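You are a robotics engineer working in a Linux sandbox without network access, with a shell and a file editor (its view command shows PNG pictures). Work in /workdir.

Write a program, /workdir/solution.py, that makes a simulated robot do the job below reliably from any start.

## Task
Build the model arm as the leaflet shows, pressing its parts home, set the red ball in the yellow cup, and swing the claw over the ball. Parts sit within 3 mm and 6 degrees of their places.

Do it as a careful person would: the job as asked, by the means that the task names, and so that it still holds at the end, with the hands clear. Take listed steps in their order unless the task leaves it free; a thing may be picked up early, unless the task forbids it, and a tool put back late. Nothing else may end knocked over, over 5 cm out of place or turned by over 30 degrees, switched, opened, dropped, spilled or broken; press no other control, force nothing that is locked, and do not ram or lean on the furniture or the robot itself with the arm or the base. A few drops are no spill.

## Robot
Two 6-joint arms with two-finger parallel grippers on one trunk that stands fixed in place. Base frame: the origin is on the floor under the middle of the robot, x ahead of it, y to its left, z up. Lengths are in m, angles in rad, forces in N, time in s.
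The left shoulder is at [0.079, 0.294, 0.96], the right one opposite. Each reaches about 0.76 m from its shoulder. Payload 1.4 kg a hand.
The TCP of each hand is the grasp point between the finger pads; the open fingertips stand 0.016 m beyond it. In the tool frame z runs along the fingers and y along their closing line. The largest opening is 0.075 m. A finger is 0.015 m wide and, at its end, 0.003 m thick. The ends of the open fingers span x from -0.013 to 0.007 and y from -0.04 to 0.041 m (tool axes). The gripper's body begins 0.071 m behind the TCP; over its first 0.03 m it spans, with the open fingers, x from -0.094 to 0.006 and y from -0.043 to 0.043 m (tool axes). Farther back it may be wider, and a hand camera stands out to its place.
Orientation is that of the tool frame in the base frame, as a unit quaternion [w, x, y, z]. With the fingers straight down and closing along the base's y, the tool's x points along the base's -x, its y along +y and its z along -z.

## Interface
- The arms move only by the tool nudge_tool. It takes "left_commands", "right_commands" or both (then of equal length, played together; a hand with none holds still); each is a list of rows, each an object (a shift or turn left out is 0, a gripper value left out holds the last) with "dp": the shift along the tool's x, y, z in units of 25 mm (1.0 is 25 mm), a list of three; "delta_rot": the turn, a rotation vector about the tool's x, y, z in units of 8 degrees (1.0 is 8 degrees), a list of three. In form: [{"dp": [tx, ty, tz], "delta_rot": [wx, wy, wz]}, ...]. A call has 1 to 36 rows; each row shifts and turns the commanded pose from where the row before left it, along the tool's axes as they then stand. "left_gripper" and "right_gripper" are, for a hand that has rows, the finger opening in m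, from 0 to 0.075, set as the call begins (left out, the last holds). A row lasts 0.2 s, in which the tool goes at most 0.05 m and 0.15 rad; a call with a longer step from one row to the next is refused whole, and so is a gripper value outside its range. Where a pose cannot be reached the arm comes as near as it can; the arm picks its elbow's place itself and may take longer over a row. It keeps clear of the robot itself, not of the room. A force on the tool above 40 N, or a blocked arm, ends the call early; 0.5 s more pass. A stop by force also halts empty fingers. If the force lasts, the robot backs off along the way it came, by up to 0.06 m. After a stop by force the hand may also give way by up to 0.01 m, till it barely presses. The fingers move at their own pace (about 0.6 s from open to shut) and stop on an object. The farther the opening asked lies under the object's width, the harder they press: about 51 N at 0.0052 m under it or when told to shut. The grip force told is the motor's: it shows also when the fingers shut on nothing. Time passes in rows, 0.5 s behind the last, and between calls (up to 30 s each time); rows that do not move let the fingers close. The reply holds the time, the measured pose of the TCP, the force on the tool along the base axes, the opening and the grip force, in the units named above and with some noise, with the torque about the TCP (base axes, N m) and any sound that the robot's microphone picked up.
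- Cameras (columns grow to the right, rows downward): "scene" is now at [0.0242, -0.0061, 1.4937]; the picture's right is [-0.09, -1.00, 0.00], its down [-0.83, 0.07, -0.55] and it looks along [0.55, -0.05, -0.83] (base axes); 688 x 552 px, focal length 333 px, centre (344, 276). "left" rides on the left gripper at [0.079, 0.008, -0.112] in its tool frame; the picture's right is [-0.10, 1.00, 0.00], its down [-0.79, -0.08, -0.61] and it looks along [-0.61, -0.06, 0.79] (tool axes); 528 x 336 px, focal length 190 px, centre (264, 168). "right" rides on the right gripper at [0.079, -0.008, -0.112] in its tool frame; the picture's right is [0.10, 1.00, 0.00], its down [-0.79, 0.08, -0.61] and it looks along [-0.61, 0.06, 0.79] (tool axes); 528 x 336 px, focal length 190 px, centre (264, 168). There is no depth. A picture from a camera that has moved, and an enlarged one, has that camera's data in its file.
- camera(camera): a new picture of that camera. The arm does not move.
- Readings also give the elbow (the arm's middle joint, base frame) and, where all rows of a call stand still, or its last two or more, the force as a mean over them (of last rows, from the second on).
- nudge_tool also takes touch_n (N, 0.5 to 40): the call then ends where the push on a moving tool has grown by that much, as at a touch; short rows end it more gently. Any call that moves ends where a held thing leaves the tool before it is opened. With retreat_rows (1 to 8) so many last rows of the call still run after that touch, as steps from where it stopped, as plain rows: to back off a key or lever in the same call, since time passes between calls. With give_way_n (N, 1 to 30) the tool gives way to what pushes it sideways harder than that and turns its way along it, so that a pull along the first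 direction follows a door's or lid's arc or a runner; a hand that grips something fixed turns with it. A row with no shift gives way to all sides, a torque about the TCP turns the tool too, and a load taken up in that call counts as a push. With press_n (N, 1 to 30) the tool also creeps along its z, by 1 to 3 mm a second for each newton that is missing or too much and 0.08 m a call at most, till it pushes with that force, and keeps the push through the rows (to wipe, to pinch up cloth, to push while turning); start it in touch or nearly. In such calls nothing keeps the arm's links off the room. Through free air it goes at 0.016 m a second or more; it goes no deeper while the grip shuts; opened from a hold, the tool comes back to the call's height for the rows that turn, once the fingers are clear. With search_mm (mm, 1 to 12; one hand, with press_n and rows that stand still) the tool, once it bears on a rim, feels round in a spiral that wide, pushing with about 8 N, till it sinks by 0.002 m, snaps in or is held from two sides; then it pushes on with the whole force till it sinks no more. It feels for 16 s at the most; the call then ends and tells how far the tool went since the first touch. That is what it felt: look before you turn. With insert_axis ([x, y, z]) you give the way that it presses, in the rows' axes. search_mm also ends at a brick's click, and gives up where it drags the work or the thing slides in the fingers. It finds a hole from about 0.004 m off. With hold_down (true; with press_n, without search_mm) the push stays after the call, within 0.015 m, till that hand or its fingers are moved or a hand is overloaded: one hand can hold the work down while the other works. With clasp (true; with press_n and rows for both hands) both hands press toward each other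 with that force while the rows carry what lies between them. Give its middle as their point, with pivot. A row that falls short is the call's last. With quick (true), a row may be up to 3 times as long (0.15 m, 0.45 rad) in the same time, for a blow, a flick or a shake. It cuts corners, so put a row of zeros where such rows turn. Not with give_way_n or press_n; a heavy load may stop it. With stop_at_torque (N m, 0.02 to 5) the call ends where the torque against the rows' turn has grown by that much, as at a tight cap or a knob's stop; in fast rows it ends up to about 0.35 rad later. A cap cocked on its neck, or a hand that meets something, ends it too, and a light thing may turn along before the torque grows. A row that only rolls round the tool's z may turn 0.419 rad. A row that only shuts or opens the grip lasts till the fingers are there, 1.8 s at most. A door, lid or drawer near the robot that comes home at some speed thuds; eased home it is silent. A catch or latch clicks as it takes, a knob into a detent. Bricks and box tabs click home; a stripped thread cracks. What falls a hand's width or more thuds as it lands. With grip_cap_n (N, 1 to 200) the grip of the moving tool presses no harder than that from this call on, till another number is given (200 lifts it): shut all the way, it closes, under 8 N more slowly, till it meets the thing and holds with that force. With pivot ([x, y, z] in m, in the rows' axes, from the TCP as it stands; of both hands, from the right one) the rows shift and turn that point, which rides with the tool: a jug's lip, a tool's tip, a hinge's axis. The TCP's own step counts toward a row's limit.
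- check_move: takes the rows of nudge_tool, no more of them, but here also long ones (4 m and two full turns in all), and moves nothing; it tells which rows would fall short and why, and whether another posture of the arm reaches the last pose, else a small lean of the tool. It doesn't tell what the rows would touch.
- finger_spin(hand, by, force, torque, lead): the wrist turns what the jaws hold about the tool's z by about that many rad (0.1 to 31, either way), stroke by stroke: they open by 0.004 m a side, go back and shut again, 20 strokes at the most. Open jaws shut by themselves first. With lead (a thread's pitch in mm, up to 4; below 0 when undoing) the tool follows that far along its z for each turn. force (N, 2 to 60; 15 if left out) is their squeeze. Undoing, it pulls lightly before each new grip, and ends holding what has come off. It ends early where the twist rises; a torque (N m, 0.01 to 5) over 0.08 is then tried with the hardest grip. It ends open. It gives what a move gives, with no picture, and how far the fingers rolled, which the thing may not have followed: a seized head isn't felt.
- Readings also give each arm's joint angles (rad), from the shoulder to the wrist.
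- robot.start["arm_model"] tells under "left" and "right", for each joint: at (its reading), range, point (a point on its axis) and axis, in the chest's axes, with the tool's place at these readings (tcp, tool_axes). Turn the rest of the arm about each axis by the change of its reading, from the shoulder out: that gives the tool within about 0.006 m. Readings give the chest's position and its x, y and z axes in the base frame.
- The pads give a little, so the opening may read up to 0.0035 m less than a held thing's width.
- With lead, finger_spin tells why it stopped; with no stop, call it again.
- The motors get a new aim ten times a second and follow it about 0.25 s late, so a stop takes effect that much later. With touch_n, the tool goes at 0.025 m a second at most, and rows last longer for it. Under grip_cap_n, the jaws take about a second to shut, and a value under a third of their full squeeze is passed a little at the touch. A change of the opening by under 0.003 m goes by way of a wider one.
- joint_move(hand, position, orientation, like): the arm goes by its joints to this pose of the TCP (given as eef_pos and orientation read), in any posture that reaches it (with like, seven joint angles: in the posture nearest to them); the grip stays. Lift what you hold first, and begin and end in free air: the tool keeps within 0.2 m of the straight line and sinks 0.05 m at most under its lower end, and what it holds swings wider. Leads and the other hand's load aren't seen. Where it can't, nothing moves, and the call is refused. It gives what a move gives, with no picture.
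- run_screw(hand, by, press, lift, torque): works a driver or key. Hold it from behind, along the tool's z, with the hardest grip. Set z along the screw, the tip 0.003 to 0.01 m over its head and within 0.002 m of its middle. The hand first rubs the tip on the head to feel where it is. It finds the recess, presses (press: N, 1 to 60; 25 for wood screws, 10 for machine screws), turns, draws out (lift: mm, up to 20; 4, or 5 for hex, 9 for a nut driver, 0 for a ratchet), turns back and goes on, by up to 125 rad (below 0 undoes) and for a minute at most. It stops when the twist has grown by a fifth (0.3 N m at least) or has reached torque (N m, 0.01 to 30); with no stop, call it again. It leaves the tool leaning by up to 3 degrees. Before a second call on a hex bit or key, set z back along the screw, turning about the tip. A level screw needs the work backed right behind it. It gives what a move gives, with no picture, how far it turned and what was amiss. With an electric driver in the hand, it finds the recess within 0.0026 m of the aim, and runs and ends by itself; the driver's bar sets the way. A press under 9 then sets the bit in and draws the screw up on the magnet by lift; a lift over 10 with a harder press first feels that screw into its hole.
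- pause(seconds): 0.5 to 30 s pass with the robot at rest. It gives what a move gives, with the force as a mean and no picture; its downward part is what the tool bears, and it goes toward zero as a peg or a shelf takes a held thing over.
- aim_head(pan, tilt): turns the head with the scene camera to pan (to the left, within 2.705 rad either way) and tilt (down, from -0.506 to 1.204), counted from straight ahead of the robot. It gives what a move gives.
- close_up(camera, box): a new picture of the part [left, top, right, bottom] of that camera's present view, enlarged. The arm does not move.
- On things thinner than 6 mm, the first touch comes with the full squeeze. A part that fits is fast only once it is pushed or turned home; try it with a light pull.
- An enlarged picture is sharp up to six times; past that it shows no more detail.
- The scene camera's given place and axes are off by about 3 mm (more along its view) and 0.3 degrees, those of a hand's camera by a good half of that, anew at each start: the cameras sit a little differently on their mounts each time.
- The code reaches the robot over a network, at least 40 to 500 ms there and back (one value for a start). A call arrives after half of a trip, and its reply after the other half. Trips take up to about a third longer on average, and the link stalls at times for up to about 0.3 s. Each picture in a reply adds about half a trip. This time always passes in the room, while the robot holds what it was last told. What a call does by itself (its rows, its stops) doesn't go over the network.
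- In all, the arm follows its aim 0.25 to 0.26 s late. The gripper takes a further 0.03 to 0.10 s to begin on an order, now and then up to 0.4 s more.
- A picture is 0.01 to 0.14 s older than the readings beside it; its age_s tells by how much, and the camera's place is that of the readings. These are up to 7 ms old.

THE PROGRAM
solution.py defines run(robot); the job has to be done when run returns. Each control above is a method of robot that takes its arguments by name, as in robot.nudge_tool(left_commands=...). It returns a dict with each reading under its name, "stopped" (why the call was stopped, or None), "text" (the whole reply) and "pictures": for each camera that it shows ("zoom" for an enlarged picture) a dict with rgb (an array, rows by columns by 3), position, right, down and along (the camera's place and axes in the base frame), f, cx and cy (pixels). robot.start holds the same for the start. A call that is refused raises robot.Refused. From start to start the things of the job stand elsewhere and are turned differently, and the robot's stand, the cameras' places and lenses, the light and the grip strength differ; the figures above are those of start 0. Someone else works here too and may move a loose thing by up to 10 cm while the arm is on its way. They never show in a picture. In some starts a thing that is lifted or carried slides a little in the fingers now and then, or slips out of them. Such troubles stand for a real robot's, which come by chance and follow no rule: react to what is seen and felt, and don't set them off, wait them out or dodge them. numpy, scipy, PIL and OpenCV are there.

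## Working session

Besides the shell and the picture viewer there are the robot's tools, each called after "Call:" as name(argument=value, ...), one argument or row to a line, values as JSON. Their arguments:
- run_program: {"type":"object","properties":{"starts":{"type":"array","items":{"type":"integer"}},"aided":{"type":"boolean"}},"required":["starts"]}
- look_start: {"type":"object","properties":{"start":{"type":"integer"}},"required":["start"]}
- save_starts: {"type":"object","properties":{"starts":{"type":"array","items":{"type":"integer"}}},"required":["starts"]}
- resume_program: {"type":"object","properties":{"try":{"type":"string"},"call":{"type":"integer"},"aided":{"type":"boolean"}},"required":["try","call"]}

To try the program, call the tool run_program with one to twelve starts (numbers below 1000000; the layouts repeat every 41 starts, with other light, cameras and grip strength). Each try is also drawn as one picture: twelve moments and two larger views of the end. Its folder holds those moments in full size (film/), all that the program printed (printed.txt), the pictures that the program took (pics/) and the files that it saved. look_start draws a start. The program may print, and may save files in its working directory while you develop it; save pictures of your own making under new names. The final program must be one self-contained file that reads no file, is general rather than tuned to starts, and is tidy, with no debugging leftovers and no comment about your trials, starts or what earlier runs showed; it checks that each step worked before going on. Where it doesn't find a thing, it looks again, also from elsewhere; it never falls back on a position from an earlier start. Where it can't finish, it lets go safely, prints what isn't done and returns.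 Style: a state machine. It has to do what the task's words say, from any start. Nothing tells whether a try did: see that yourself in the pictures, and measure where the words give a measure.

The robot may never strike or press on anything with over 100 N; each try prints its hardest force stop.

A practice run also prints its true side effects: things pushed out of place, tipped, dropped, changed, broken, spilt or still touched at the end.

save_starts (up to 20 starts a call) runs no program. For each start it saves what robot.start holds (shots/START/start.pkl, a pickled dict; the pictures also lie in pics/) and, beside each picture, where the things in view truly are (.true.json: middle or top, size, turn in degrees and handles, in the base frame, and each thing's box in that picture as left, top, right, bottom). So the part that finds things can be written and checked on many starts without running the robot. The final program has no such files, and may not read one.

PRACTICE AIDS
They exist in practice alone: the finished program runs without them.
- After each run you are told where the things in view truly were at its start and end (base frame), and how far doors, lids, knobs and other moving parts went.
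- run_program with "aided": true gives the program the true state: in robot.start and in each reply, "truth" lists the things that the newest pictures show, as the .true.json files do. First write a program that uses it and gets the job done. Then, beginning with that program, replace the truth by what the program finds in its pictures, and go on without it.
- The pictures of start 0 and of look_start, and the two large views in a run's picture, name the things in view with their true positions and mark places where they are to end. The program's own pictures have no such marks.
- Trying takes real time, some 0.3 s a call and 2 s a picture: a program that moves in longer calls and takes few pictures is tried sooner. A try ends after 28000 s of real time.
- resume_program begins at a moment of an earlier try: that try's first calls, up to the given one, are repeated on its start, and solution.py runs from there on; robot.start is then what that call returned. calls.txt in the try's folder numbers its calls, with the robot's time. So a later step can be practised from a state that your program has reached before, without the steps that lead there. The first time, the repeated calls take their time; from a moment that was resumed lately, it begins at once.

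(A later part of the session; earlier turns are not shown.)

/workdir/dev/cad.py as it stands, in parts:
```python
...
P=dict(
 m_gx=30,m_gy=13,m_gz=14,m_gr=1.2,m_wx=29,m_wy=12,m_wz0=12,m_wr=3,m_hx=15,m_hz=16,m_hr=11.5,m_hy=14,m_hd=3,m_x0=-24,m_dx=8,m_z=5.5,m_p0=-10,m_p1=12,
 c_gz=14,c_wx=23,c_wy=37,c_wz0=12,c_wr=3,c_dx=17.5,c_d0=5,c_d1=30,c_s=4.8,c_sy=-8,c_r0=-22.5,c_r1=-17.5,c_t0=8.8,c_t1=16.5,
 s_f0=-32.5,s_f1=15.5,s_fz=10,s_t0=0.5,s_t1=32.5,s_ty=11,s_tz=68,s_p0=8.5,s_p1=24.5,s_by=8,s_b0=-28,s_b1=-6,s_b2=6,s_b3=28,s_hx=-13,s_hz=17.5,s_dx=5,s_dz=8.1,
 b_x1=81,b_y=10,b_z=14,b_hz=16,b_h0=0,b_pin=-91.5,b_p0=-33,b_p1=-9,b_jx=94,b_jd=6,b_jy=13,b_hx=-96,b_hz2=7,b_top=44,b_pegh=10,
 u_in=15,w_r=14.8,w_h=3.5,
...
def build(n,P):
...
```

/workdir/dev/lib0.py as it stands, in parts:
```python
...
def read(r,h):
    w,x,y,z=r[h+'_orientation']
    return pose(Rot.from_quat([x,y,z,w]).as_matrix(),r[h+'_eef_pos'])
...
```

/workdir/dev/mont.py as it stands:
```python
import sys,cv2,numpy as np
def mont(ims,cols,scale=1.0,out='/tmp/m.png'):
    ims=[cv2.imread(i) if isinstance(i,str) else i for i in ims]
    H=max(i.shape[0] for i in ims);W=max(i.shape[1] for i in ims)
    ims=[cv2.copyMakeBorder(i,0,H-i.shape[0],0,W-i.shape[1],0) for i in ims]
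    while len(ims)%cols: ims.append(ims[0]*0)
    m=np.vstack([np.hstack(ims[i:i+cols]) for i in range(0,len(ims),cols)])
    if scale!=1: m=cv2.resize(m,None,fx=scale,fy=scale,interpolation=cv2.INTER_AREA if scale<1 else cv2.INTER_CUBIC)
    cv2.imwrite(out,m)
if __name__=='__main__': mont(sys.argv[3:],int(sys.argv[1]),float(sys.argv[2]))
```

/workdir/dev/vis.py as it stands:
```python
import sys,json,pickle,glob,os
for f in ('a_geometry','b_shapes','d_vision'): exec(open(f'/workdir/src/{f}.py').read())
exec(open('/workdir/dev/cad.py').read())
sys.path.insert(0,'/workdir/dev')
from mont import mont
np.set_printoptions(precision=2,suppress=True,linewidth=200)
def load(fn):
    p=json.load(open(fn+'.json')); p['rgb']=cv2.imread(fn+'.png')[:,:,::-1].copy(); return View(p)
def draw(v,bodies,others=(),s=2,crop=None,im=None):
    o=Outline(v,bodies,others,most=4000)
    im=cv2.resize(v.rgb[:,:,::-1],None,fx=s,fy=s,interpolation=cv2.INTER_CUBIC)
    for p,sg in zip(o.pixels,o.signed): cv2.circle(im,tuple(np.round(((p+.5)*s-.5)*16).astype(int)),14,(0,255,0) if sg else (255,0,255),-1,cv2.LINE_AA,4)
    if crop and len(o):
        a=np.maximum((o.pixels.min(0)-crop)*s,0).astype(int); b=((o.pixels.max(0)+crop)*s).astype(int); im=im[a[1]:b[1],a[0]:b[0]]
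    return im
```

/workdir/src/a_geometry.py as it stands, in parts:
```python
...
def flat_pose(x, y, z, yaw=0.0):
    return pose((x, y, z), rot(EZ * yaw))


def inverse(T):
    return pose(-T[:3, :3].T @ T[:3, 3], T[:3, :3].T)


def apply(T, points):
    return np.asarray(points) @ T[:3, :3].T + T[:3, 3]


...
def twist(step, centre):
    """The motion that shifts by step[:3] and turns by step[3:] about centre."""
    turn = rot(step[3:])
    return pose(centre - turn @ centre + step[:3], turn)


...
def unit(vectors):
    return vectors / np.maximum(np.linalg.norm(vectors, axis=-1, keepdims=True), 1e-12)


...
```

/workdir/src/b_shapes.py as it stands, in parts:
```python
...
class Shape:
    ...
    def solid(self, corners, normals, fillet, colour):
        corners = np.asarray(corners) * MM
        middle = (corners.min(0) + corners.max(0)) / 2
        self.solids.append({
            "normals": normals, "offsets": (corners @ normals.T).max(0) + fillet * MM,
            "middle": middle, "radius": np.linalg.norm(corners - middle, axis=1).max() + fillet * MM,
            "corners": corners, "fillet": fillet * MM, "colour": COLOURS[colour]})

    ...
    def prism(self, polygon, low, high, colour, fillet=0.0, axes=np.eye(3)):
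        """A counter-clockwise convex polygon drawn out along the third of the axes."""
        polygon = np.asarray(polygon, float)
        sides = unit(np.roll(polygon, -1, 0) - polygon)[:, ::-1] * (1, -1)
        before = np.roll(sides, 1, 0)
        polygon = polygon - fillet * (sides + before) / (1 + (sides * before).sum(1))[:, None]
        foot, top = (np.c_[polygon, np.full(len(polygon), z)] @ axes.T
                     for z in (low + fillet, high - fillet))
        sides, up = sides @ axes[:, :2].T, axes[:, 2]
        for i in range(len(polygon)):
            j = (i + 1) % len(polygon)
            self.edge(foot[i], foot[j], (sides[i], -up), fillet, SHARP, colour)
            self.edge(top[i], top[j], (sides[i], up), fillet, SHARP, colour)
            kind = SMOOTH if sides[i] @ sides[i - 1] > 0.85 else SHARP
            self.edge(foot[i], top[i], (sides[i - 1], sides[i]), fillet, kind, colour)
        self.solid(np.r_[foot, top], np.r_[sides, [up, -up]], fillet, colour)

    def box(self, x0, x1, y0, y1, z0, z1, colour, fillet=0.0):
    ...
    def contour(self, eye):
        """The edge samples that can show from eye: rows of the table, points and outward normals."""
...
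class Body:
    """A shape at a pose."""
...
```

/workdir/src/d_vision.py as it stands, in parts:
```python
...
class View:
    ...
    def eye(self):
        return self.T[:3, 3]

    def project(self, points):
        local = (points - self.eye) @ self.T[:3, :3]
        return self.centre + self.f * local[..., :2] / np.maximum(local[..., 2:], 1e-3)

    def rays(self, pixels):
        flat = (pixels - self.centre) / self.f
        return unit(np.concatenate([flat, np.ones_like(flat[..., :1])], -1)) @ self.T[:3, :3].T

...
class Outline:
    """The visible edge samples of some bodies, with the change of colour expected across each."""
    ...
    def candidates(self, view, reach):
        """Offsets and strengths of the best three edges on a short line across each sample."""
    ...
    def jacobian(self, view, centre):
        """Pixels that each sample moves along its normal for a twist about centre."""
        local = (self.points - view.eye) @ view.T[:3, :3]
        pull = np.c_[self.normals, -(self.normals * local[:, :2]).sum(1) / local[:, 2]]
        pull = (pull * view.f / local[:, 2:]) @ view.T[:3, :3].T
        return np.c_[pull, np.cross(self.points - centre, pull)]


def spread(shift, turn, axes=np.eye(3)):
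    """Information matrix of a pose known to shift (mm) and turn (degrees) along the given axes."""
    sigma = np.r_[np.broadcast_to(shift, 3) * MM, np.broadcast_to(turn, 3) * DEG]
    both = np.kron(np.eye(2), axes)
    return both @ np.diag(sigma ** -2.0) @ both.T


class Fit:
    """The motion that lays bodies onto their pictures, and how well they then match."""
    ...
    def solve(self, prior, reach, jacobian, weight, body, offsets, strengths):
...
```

View /tmp/m.png

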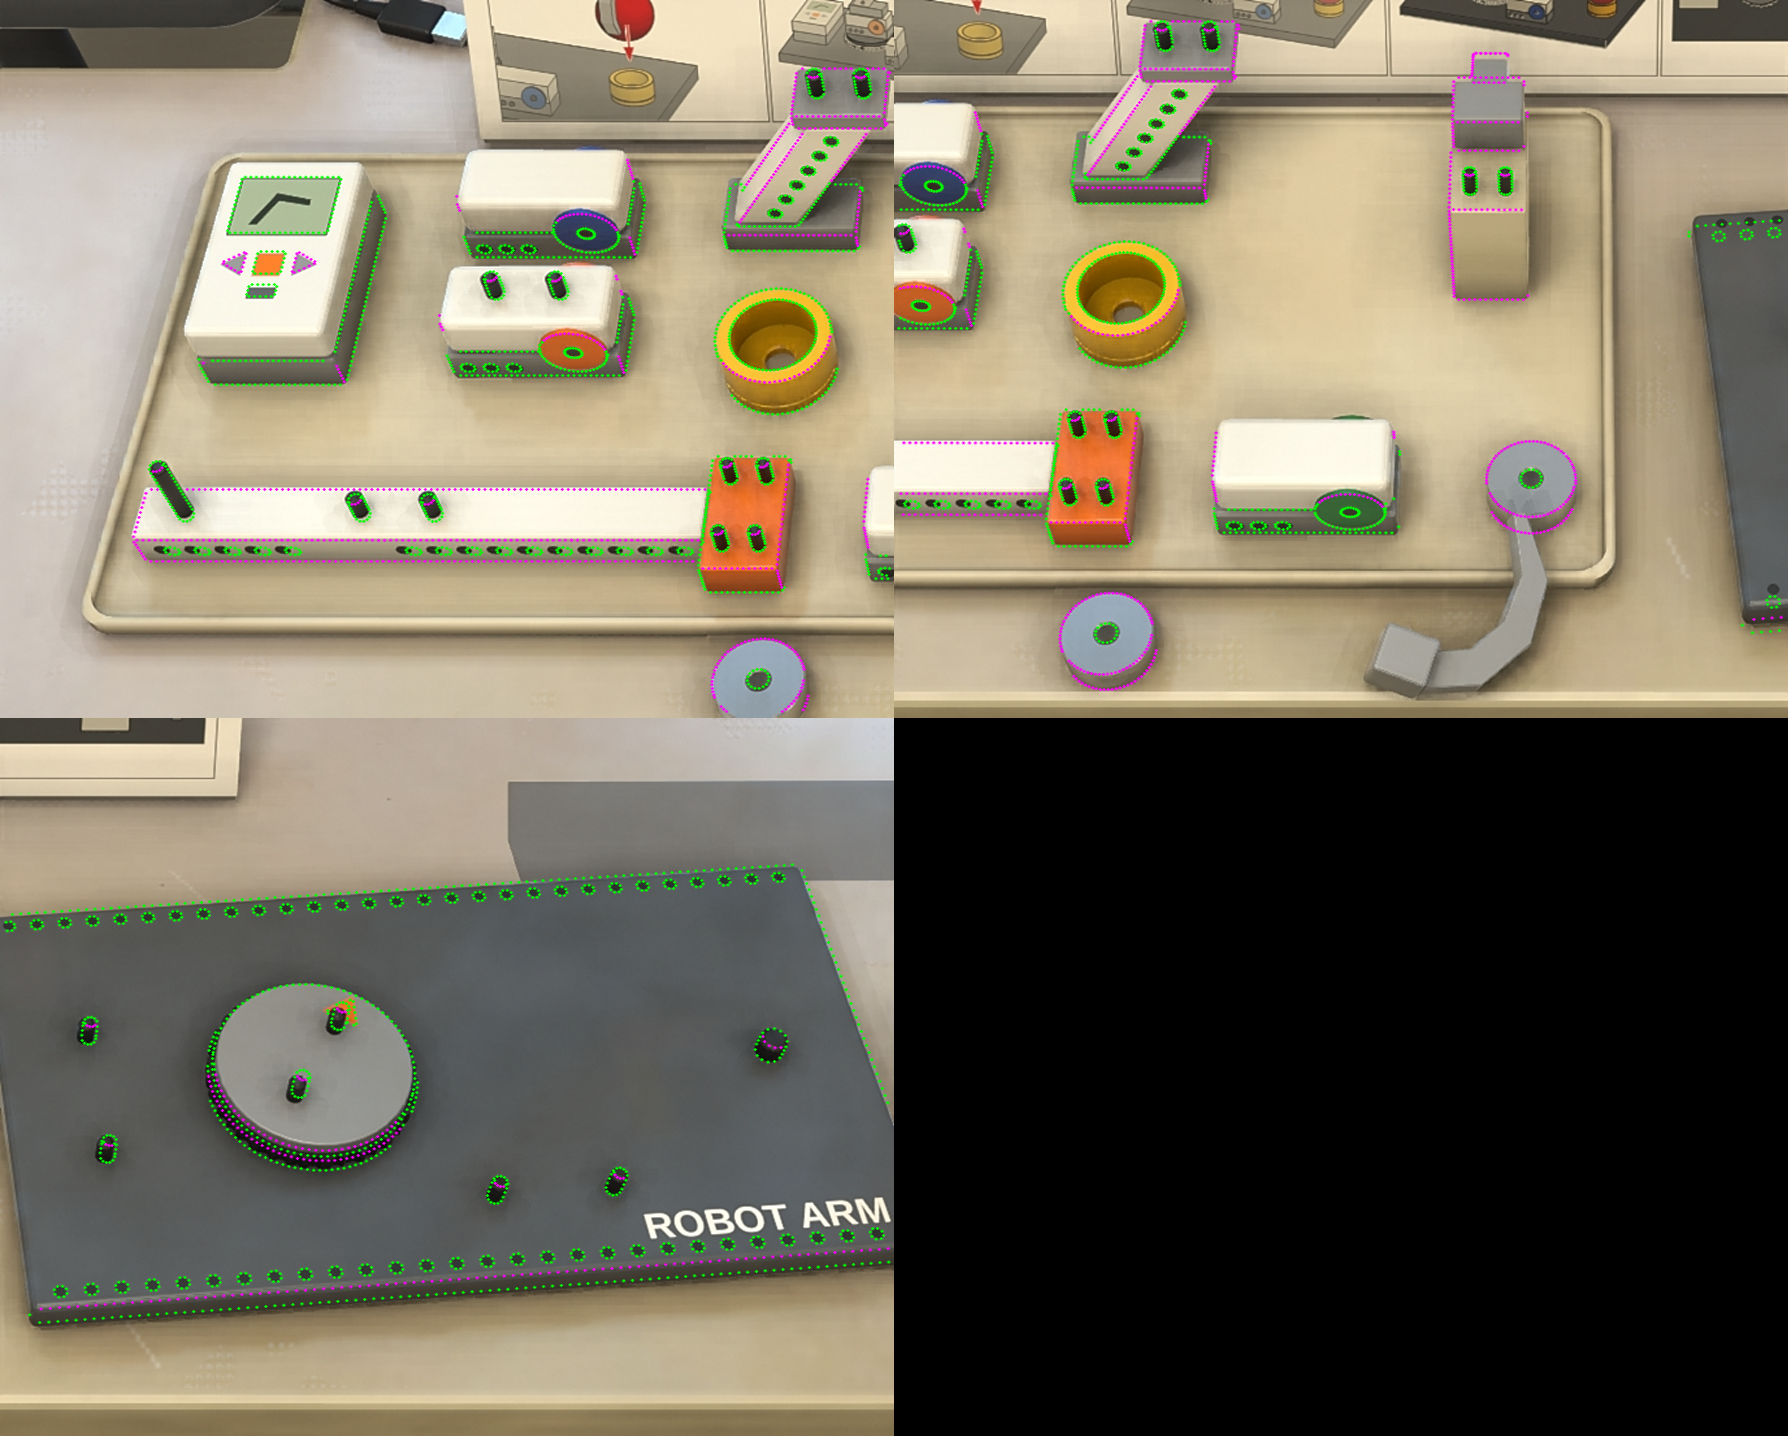

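```bash
cd /workdir; python3 - <<'E'
s=open('src/b_shapes.py').read()
s=s.replace("""        self.solid(np.r_[foot, top], np.r_[sides, [up, -up]], fillet, colour)
""","""        normals = np.r_[sides, [up, -up]]
        if fillet >= 1:
            normals = np.r_[normals, unit(np.r_[sides + up, sides - up, sides + np.roll(sides, 1, 0)])]
        self.solid(np.r_[foot, top], normals, fillet, colour)
""")
open('src/b_shapes.py','w').write(s)
E
cat >> src/d_vision.py <<'E'
class EdgeMaps:
    """A reduced picture as maps of edge strength, one for each direction and sign."""

    def __init__(self, view, shrink, border):
        self.view, self.shrink, self.border = view, shrink, border
        small = cv2.GaussianBlur(view.rgb, (0, 0), 0.55 * shrink)[::shrink, ::shrink].astype(np.float32)
        level = cv2.blur(small.mean(2), (3, 3))[..., None] + 30
        across, down = (cv2.Sobel(small, cv2.CV_32F, *order) / (4 * level) for order in ((1, 0), (0, 1)))
        whole = np.sqrt((across ** 2 + down ** 2).sum(2)) + 1e-6
        strength = np.clip((whole - 0.04) / 0.2, 0, 1)
        maps = np.zeros((24, *whole.shape), np.float32)
        for index, angle in enumerate(np.arange(8) * np.pi / 8):
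            slope = across * np.float32(np.cos(angle)) + down * np.float32(np.sin(angle))
            response = strength * ((slope ** 2).sum(2) / whole ** 2) ** 4
            brighter = slope.sum(2) > 0
            for place, part in ((index, response * brighter), (index + 8, response * ~brighter),
                                (index + 16, response)):
                maps[place] = cv2.blur(cv2.dilate(part, np.ones((2, 2))), (2, 2), anchor=(0, 0))
        clutter = maps[16:].mean(0)
        maps[:16] -= 0.5 * clutter
        maps[16:] -= clutter
        self.maps = np.pad((maps * 100).astype(np.int8), ((0, 0), (border, border), (border, border)))

    def scores(self, pixels, normals, polarity, weight, radius):
        """Mean edge strength under the samples, for each shift of up to radius cells."""
        angle = np.rint(np.arctan2(normals[:, 1], normals[:, 0]) * 8 / np.pi).astype(int)
        channel = np.where(polarity == 0, 16 + angle % 8, (angle + 8 * (polarity < 0)) % 16)
        windows = np.lib.stride_tricks.sliding_window_view(self.maps, (2 * radius + 1,) * 2, (1, 2))
        cells = np.rint(pixels / self.shrink).astype(int) + self.border - radius
        ok = ((cells >= 0) & (cells < windows.shape[2:0:-1])).all(1)
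        picked = windows[channel[ok], cells[ok, 1], cells[ok, 0]]
        return np.einsum("i,ijk->jk", (weight[ok] / weight.sum() / 100).astype(np.float32), picked)


def polarity_of(outline):
    brighter = outline.change.sum(1)
    return np.where(outline.signed & (np.abs(brighter) > 1), np.sign(brighter), 0)


def search_turn(view, bodies, others, angle):
    """The turn about the eye, of up to angle, under which the bodies best meet the picture."""
    outline = Outline(view, bodies, others, most=400)
    if len(outline) < 10:
        return np.zeros(3)
    shrink = max(2, int(angle * view.f / 16))
    radius = int(angle * view.f / shrink) + 1
    maps = EdgeMaps(view, shrink, 2 * radius)
    sight = unit(unit(outline.points - view.eye).mean(0))
    cells = np.arange(-radius, radius + 1) / radius
    bias = 1 - 0.1 * (cells[:, None] ** 2 + cells ** 2)
    best = (-1.0, None, None)
    for roll in np.linspace(-angle, angle, 2 * int(angle / (2 * DEG)) + 1):
        pixels = view.project(apply(twist(np.r_[0, 0, 0, sight * roll], view.eye), outline.points))
        scores = maps.scores(pixels, outline.normals, polarity_of(outline), outline.weight, radius) * bias
        row, column = np.unravel_index(scores.argmax(), scores.shape)
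        if scores.max() > best[0]:
            best = (scores.max(), roll, np.array([column - radius, row - radius]) * shrink)
    moved = view.rays(view.project(view.eye + sight) + best[2])
    return np.cross(sight, moved) + sight * best[1]


E
cat > dev/ba.py <<'E'
exec(open('dev/vis.py').read())
names='blue green orange controller strut boom cup weight jaw base stand'.split()
S={n:build(n,P) for n in names}
def B(n,x,y,z,yaw): return Body(n,S[n],flat_pose(x,y,z,yaw*DEG))
W=[B('controller',.575,.33,.745,-90),B('blue',.606,.242,.745,-90),B('orange',.554,.239,.745,-90),B('cup',.545,.155,.745,0),B('strut',.608,.147,.745,-90),B('boom',.476,.252,.745,-90),B('green',.472,.087,.745,-90),B('weight',.474,.013,.745,0),B('weight',.419,.149,.74,0),B('stand',.576,.028,.745,-90),B('jaw',.589,.028,.798,-90),B('base',.517,-.199,.74,-85.3)]
fns=[f'runs/003_start0/pics/{f}_zoom' for f in('012','013','014')]+[f[:-4] for f in sorted(glob.glob('runs/005_start0/pics/*zoom.png'))+sorted(glob.glob('runs/008_start0/pics/*zoom.png'))]
V=[]
for fn in fns:
    v=load(fn); hand='008_' in fn; T0=v.T.copy()
    st=np.r_[0,0,0,search_turn(v,W,[],(7 if hand else .8)*DEG)]
    f=Fit([v],W,[],v.eye.copy(),spread(10,4) if hand else spread(4,.4),(24,16,10,6,3) if hand else (10,6,3),st)
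    v.T=inverse(f.motion)@v.T
    if hand:
        tcp=T0[:3,3]+T0[:3,2]*0.135; d=apply(inverse(f.motion),tcp)-tcp
        print(fn[-8:],'cam',-f.step[:3]*1000,'tcp',d*1000,'turn',-f.step[3:]/DEG,round(f.match,2),f.count)
    if f.match>0.4 and f.count>80: v.fn=fn; v.hand=hand; V.append(v)
pickle.dump((V,W),open('/tmp/ba.pkl','wb'))
E
python3 dev/ba.py
```

```text
008_zoom cam [-0. -0. -0.] tcp [0. 0. 0.] turn [-0. -0. -0.] 0.0 0
005_zoom cam [ 0.29 -3.58 -0.29] tcp [ 1.08 -4.22  1.56] turn [ 1.49 -1.63 -1.2 ] 0.56 574
008_zoom cam [ 2.47 -3.12  7.1 ] tcp [ 4.24 -1.59  6.04] turn [ 1.33 -1.93 -0.55] 0.7 462
012_zoom cam [-1.59  2.6   0.55] tcp [-0.96  0.88  2.78] turn [-0.09 -1.2  -0.9 ] 0.62 767
015_zoom cam [-4.27 -2.2   4.79] tcp [-1.59 -0.8   4.09] turn [ 1.12 -2.44 -0.58] 0.5 784
019_zoom cam [-1.66 -2.16  1.66] tcp [-0.54 -1.97  3.34] turn [ 0.6  -1.22 -0.26] 0.76 481
022_zoom cam [1.15 4.54 1.39] tcp [1.54 2.57 3.57] turn [-0.95 -1.18 -0.89] 0.6 726
026_zoom cam [-0.8  -5.18  2.83] tcp [-1.29 -6.93  3.73] turn [ 1.52 -1.32 -1.74] 0.52 408
029_zoom cam [ 3.26 -6.21  4.51] tcp [ 2.42 -7.78  4.89] turn [ 1.9  -1.45 -1.86] 0.47 413
033_zoom cam [-2.44 -1.98 -4.52] tcp [ 0.02 -1.78  1.97] turn [ 0.86 -2.85 -0.24] 0.48 1213
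036_zoom cam [ -4.19 -11.46  -5.54] tcp [ 1.04 -7.98 -1.52] turn [ 1.8  -3.59  0.76] 0.49 1091
040_zoom cam [-5.9  -2.12  0.11] tcp [-4.15 -3.62  4.81] turn [ 0.72 -2.08 -0.93] 0.6 506
043_zoom cam [-1.93 -4.31  1.58] tcp [-1.56 -5.56  3.55] turn [ 0.51 -1.48 -1.04] 0.71 199
049_zoom cam [ 3.88 21.4  -6.31] tcp [ 6.71 13.1  -8.47] turn [-8.67 -3.14  0.68] 0.34 293
052_zoom cam [-4.32  6.71 -1.45] tcp [-1.86  7.25  3.4 ] turn [ 1.35 -1.8  -0.48] 0.46 599
056_zoom cam [-6.54  5.47  9.62] tcp [-9.3  10.88  4.24] turn [4.07 3.02 0.94] 0.21 202
059_zoom cam [ -2.83  -0.61 -13.94] tcp [-2.55  7.26 -2.95] turn [ 4.52 -2.66  1.79] 0.46 269
063_zoom cam [-2.64  7.28 -1.48] tcp [-1.61 10.69  1.49] turn [ 2.09 -1.21  0.67] 0.61 319
066_zoom cam [ -4.82   4.94 -12.57] tcp [-2.59 10.08 -2.61] turn [ 3.27 -3.28  0.96] 0.57 368
070_zoom cam [ -5.48   0.94 -11.78] tcp [-0.86  5.96 -5.62] turn [ 2.67 -3.13  0.54] 0.62 1185
073_zoom cam [ -7.48  -0.28 -15.15] tcp [-1.67  5.52 -7.48] turn [ 3.14 -3.29  0.11] 0.58 1077
077_zoom cam [-7.43 -0.87 -7.39] tcp [-1.12  3.83 -7.72] turn [ 2.58 -3.46  0.12] 0.66 1081
080_zoom cam [ -6.03   0.36 -12.17] tcp [ 0.3   1.95 -4.67] turn [ 0.94 -4.09  0.08] 0.68 932
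084_zoom cam [ -8.84  -1.33 -15.43] tcp [-0.26  1.17 -8.79] turn [ 1.53 -4.45 -0.31] 0.69 1029
087_zoom cam [-6.67 -2.02 -8.75] tcp [ 0.92  0.36 -6.59] turn [ 1.25 -4.16  0.17] 0.69 495
```

```bash
cd /workdir; cat > dev/ba2.py <<'E'
exec(open('dev/vis.py').read())
import scipy.sparse as sp
V,W=pickle.load(open(sys.argv[1] if len(sys.argv)>1 else '/tmp/ba.pkl','rb'))
pref={'blue':'m','green':'m','orange':'m','controller':'c','strut':'s','boom':'b','cup':'u','weight':'w','jaw':'j','base':'at','stand':'db'}
fixed={'m_gx','s_f0','s_t1','b_top','a_z','j_y0','b_h0','m_gr','d_ox','d_oy','d_rim','d_w'}
keys=[k for k in P if k not in fixed]; P0=dict(P); nk=len(keys)
T0=[b.T.copy() for b in W]; C0=[v.T.copy() for v in V]
N=nk+6*len(W)+6*len(V)
for it,reach in enumerate([10,8,6,4,4,3,3,3]):
    S={n:build(n,P) for n in pref}
    D={(n,k):build(n,{**P,k:P[k]+1e-3}) for n in pref for k in keys if k[0] in pref[n]}
    for b in W: b.shape=S[b.name]
    H=np.zeros((N,N));g=np.zeros(N);tot=0;good=0;ss=0
    for vi,v in enumerate(V):
        o=Outline(v,W,[],most=3000); off,st=o.candidates(v,reach)
        bel=st*np.exp(-.5*(off/max(reach/2.5,1))**2); bel*=(o.weight/(bel.sum(1)+.2))[:,None]
        J=np.zeros((len(o),N)); J[:,nk+6*len(W)+6*vi:][:,:6]=-o.jacobian(v,v.eye)
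        for bi,b in enumerate(W):
            m=o.body==bi
            if not m.any(): continue
            Jb=o.jacobian(v,b.T[:3,3])[m]; J[m,nk+6*bi:nk+6*bi+6]=Jb
            eye=apply(inverse(b.T),v.eye); p0=b.shape.contour(eye)[1]
            for ki,k in enumerate(keys):
                if (b.name,k) in D:
                    p1=D[b.name,k].contour(eye)[1]
                    if len(p1)==len(p0):
                        d=((p1-p0)[o.row[m]]@b.T[:3,:3].T)/1e-3
                        if np.abs(d).max()<0.05: J[m,ki]=(Jb[:,:3]*d).sum(1)
        w=bel.sum(1); H+=(J.T*w)@J/2; g+=J.T@(bel*off).sum(1)/2; tot+=o.weight.sum(); good+=w.sum(); ss+=(bel*off**2).sum()
    for ki,k in enumerate(keys): H[ki,ki]+=1/2**2; g[ki]-=(P[k]-P0[k])/2**2
    for bi,b in enumerate(W):
        I=spread((2,2,.1),(.05,.05,2)) if b.name!='jaw' else spread((2,2,2),(2,2,2)); a=slice(nk+6*bi,nk+6*bi+6); H[a,a]+=I; g[a]-=I@gap(T0[bi],b.T)
    for vi,v in enumerate(V):
        I=spread(5,2) if v.hand else spread(4,.3); a=slice(nk+6*len(W)+6*vi,nk+6*len(W)+6*vi+6); H[a,a]+=I; g[a]-=I@gap(C0[vi],v.T)
    x=np.linalg.solve(H,g)
    for ki,k in enumerate(keys): P[k]+=x[ki]
    for bi,b in enumerate(W): b.T=twist(x[nk+6*bi:][:6],b.T[:3,3])@b.T
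    for vi,v in enumerate(V): v.T=twist(x[nk+6*len(W)+6*vi:][:6],v.eye)@v.T
    print(it,round(good/tot,3),round(np.sqrt(ss/good),2),end='; ')
sd=np.sqrt(np.diag(np.linalg.inv(H)))
print(); print(' '.join('%s=%.1f%s'%(k,P[k],'?' if sd[i]>.3 else '') for i,k in enumerate(keys)))
json.dump(P,open('dev/cad.json','w'))
for b in W: b.shape=build(b.name,P)
pickle.dump((V,W),open('/tmp/ba.pkl','wb'))
E
python3 dev/ba2.py; cat > /tmp/a.py <<'E'
exec(open('dev/vis.py').read())
V,W=pickle.load(open('/tmp/ba.pkl','rb'))
mont([draw(v,W,s=1.5) for v in V if v.hand and v.fn[-8:-5] in sys.argv[1:]],2)
E
python3 /tmp/a.py 012 026 052 070 036 063
```

```text
0 0.789 2.52; 1 0.798 1.77; 2 0.792 1.26; 3 0.77 0.89; 4 0.77 0.84; 5 0.749 0.7; 6 0.749 0.68; 7 0.748 0.67; 
m_gy=14.0 m_gz=15.3 m_wx=29.1 m_wy=13.5 m_wz0=14.3 m_wr=3.8 m_hx=15.0 m_hz=18.1 m_hr=11.5 m_hy=14.9 m_hd=2.9 m_x0=-23.1 m_dx=8.0 m_z=6.7 m_p0=-11.1 m_p1=11.0 c_gz=16.2 c_wx=24.1 c_wy=38.0 c_wz0=16.1 c_wr=2.7 c_dx=17.8 c_d0=3.5 c_d1=29.7 c_s=4.8 c_sy=-9.0 c_r0=-23.7 c_r1=-18.9 c_t0=8.8 c_t1=16.9 s_f1=15.4 s_fz=13.0 s_t0=0.8 s_ty=10.9 s_tz=67.5 s_p0=8.7 s_p1=24.7 s_by=10.1 s_b0=-30.0 s_b1=-8.2 s_b2=6.2 s_b3=28.3 s_hx=-12.6 s_hz=20.3 s_dx=5.1 s_dz=8.1 b_x1=80.9 b_y=10.1 b_z=15.2 b_hz=15.4 b_pin=-91.2 b_p0=-33.2 b_p1=-9.0 b_jx=94.1 b_jd=6.0 b_jy=13.1 b_hx=-99.0 b_hz2=7.8 b_pegh=10.7 u_in=15.0 w_r=15.0 w_h=4.1 j_y1=7.8 j_z=15.9 j_x=5.7 j_a0=8.7? j_a1=14.7? j_a2=8.7? j_a3=2.4? j_b0=25.5? j_b1=6.6? j_b2=19.7? j_b3=-3.1? j_c0=38.4? j_c1=-19.5? j_c2=25.8? j_c3=-21.7? j_d0=23.9? j_d1=-50.4? j_d2=20.0? j_d3=-47.7? a_dy=74.4 a_dr=2.0 a_cx=-119.2 a_cy=24.1 a_m0=8.0 a_m1=48.0 a_my=-50.2 a_ux=115.2 a_ur=4.8 a_uh=7.6? a_pegh=9.6 t_r=33.1 t_z=21.7 t_z0=16.4 t_g=35.1 t_p0=-16.0 t_p1=16.2 t_pegh=9.5 t_a0=21.2 t_a1=31.4? t_aw=6.3? d_x=13.1 d_y=22.2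 d_z=51.5
```

View /tmp/m.png

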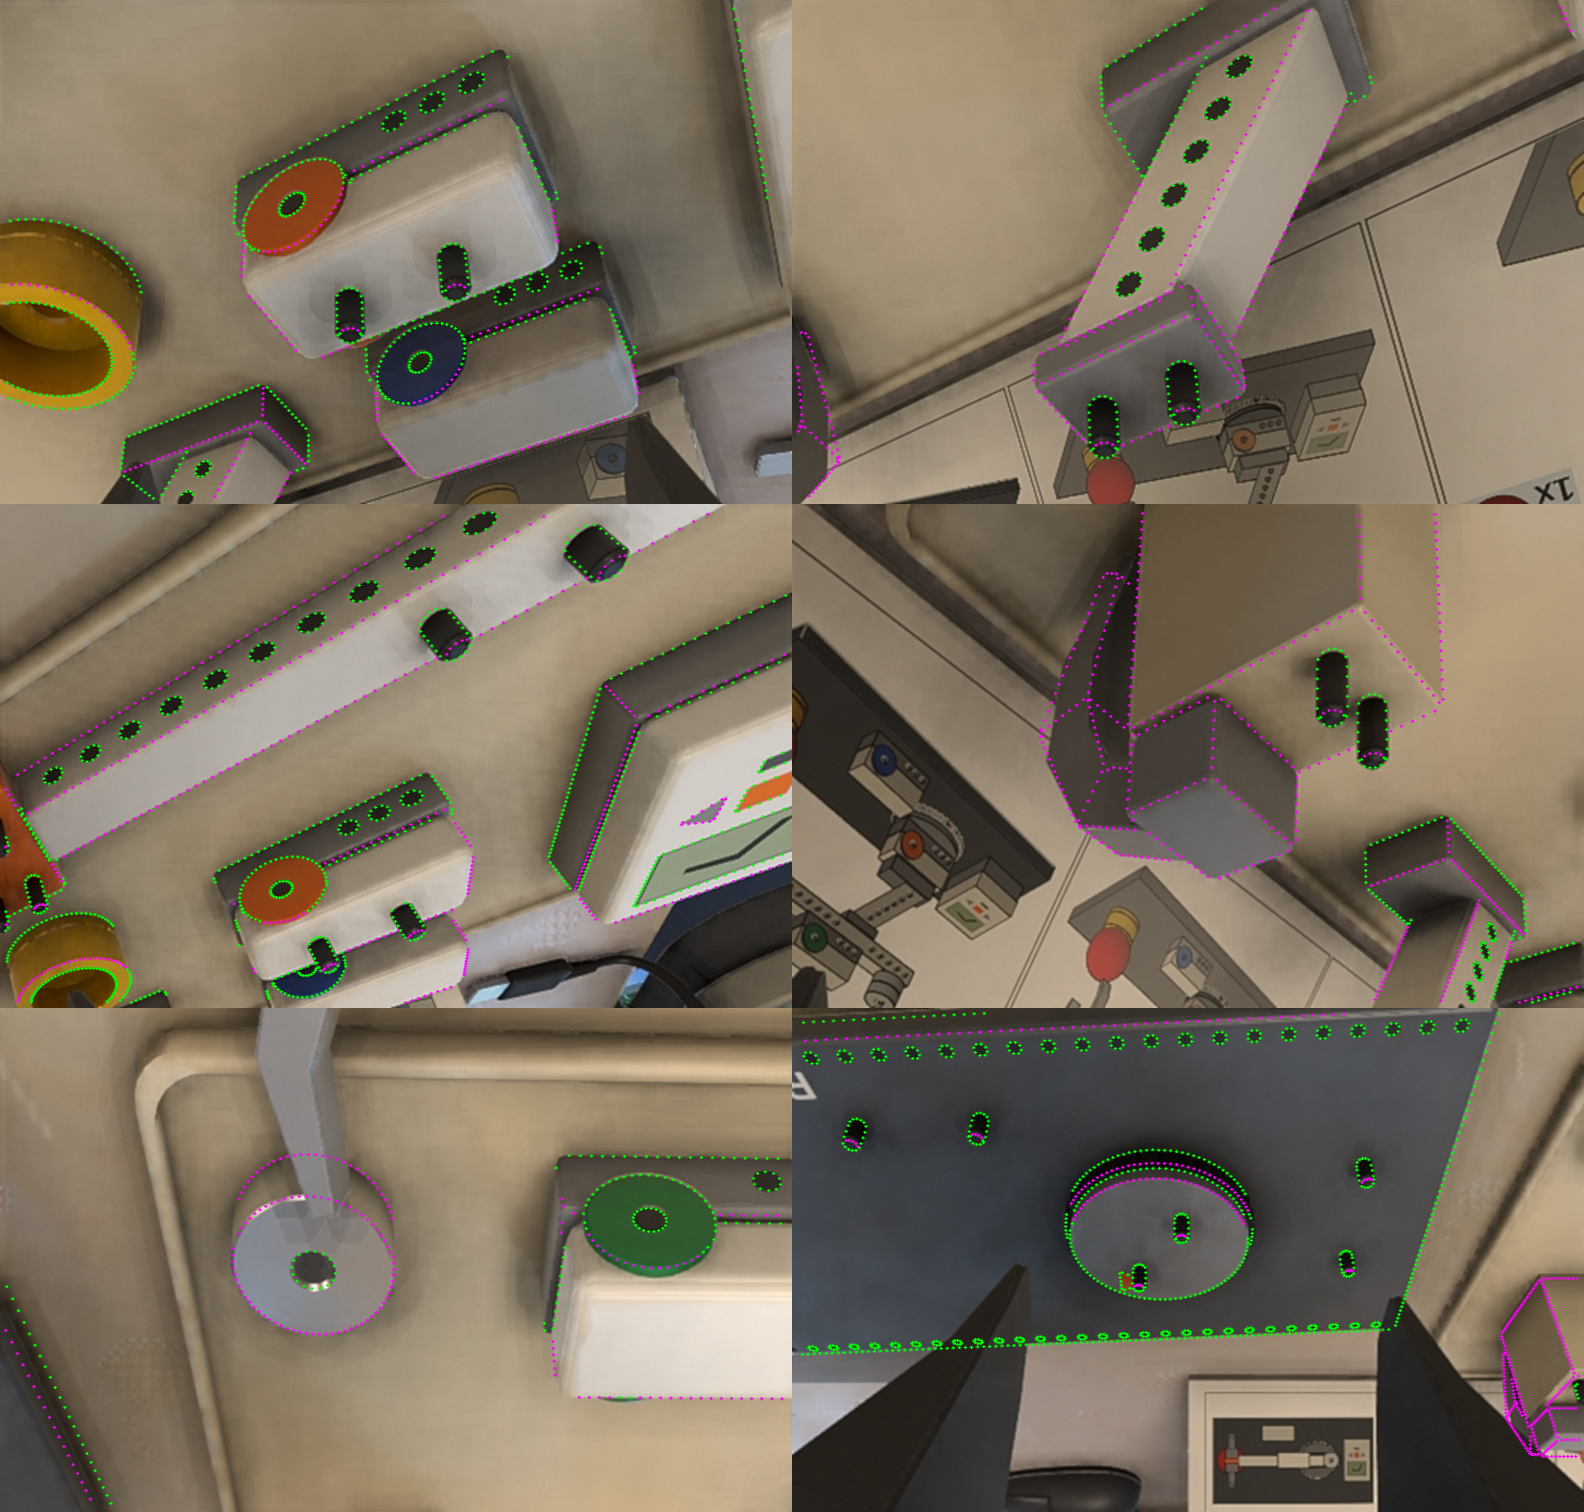

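```bash
cd /workdir; cat dev/lib0.py - > solution.py <<'E'
def run(robot):
    r=robot.joint_move(hand='left',position=[0.2,0.6,0.97],orientation=[0,0,1,0])
    r=robot.joint_move(hand='right',position=[0.2,-0.6,0.97],orientation=[0,0,1,0])
    r=robot.aim_head(pan=-0.04,tilt=0.98)
    r=robot.camera(camera='scene'); tr=[r['truth']]
    for j in range(2):
        for i in range(4):
            r=robot.close_up(camera='scene',box=[80+i*137.6,190+j*110.4,80+(i+1)*137.6,190+(j+1)*110.4]); tr.append(r['truth'])
    pickle.dump(tr,open('truth.pkl','wb'))
E
```

```text
(no output)
```

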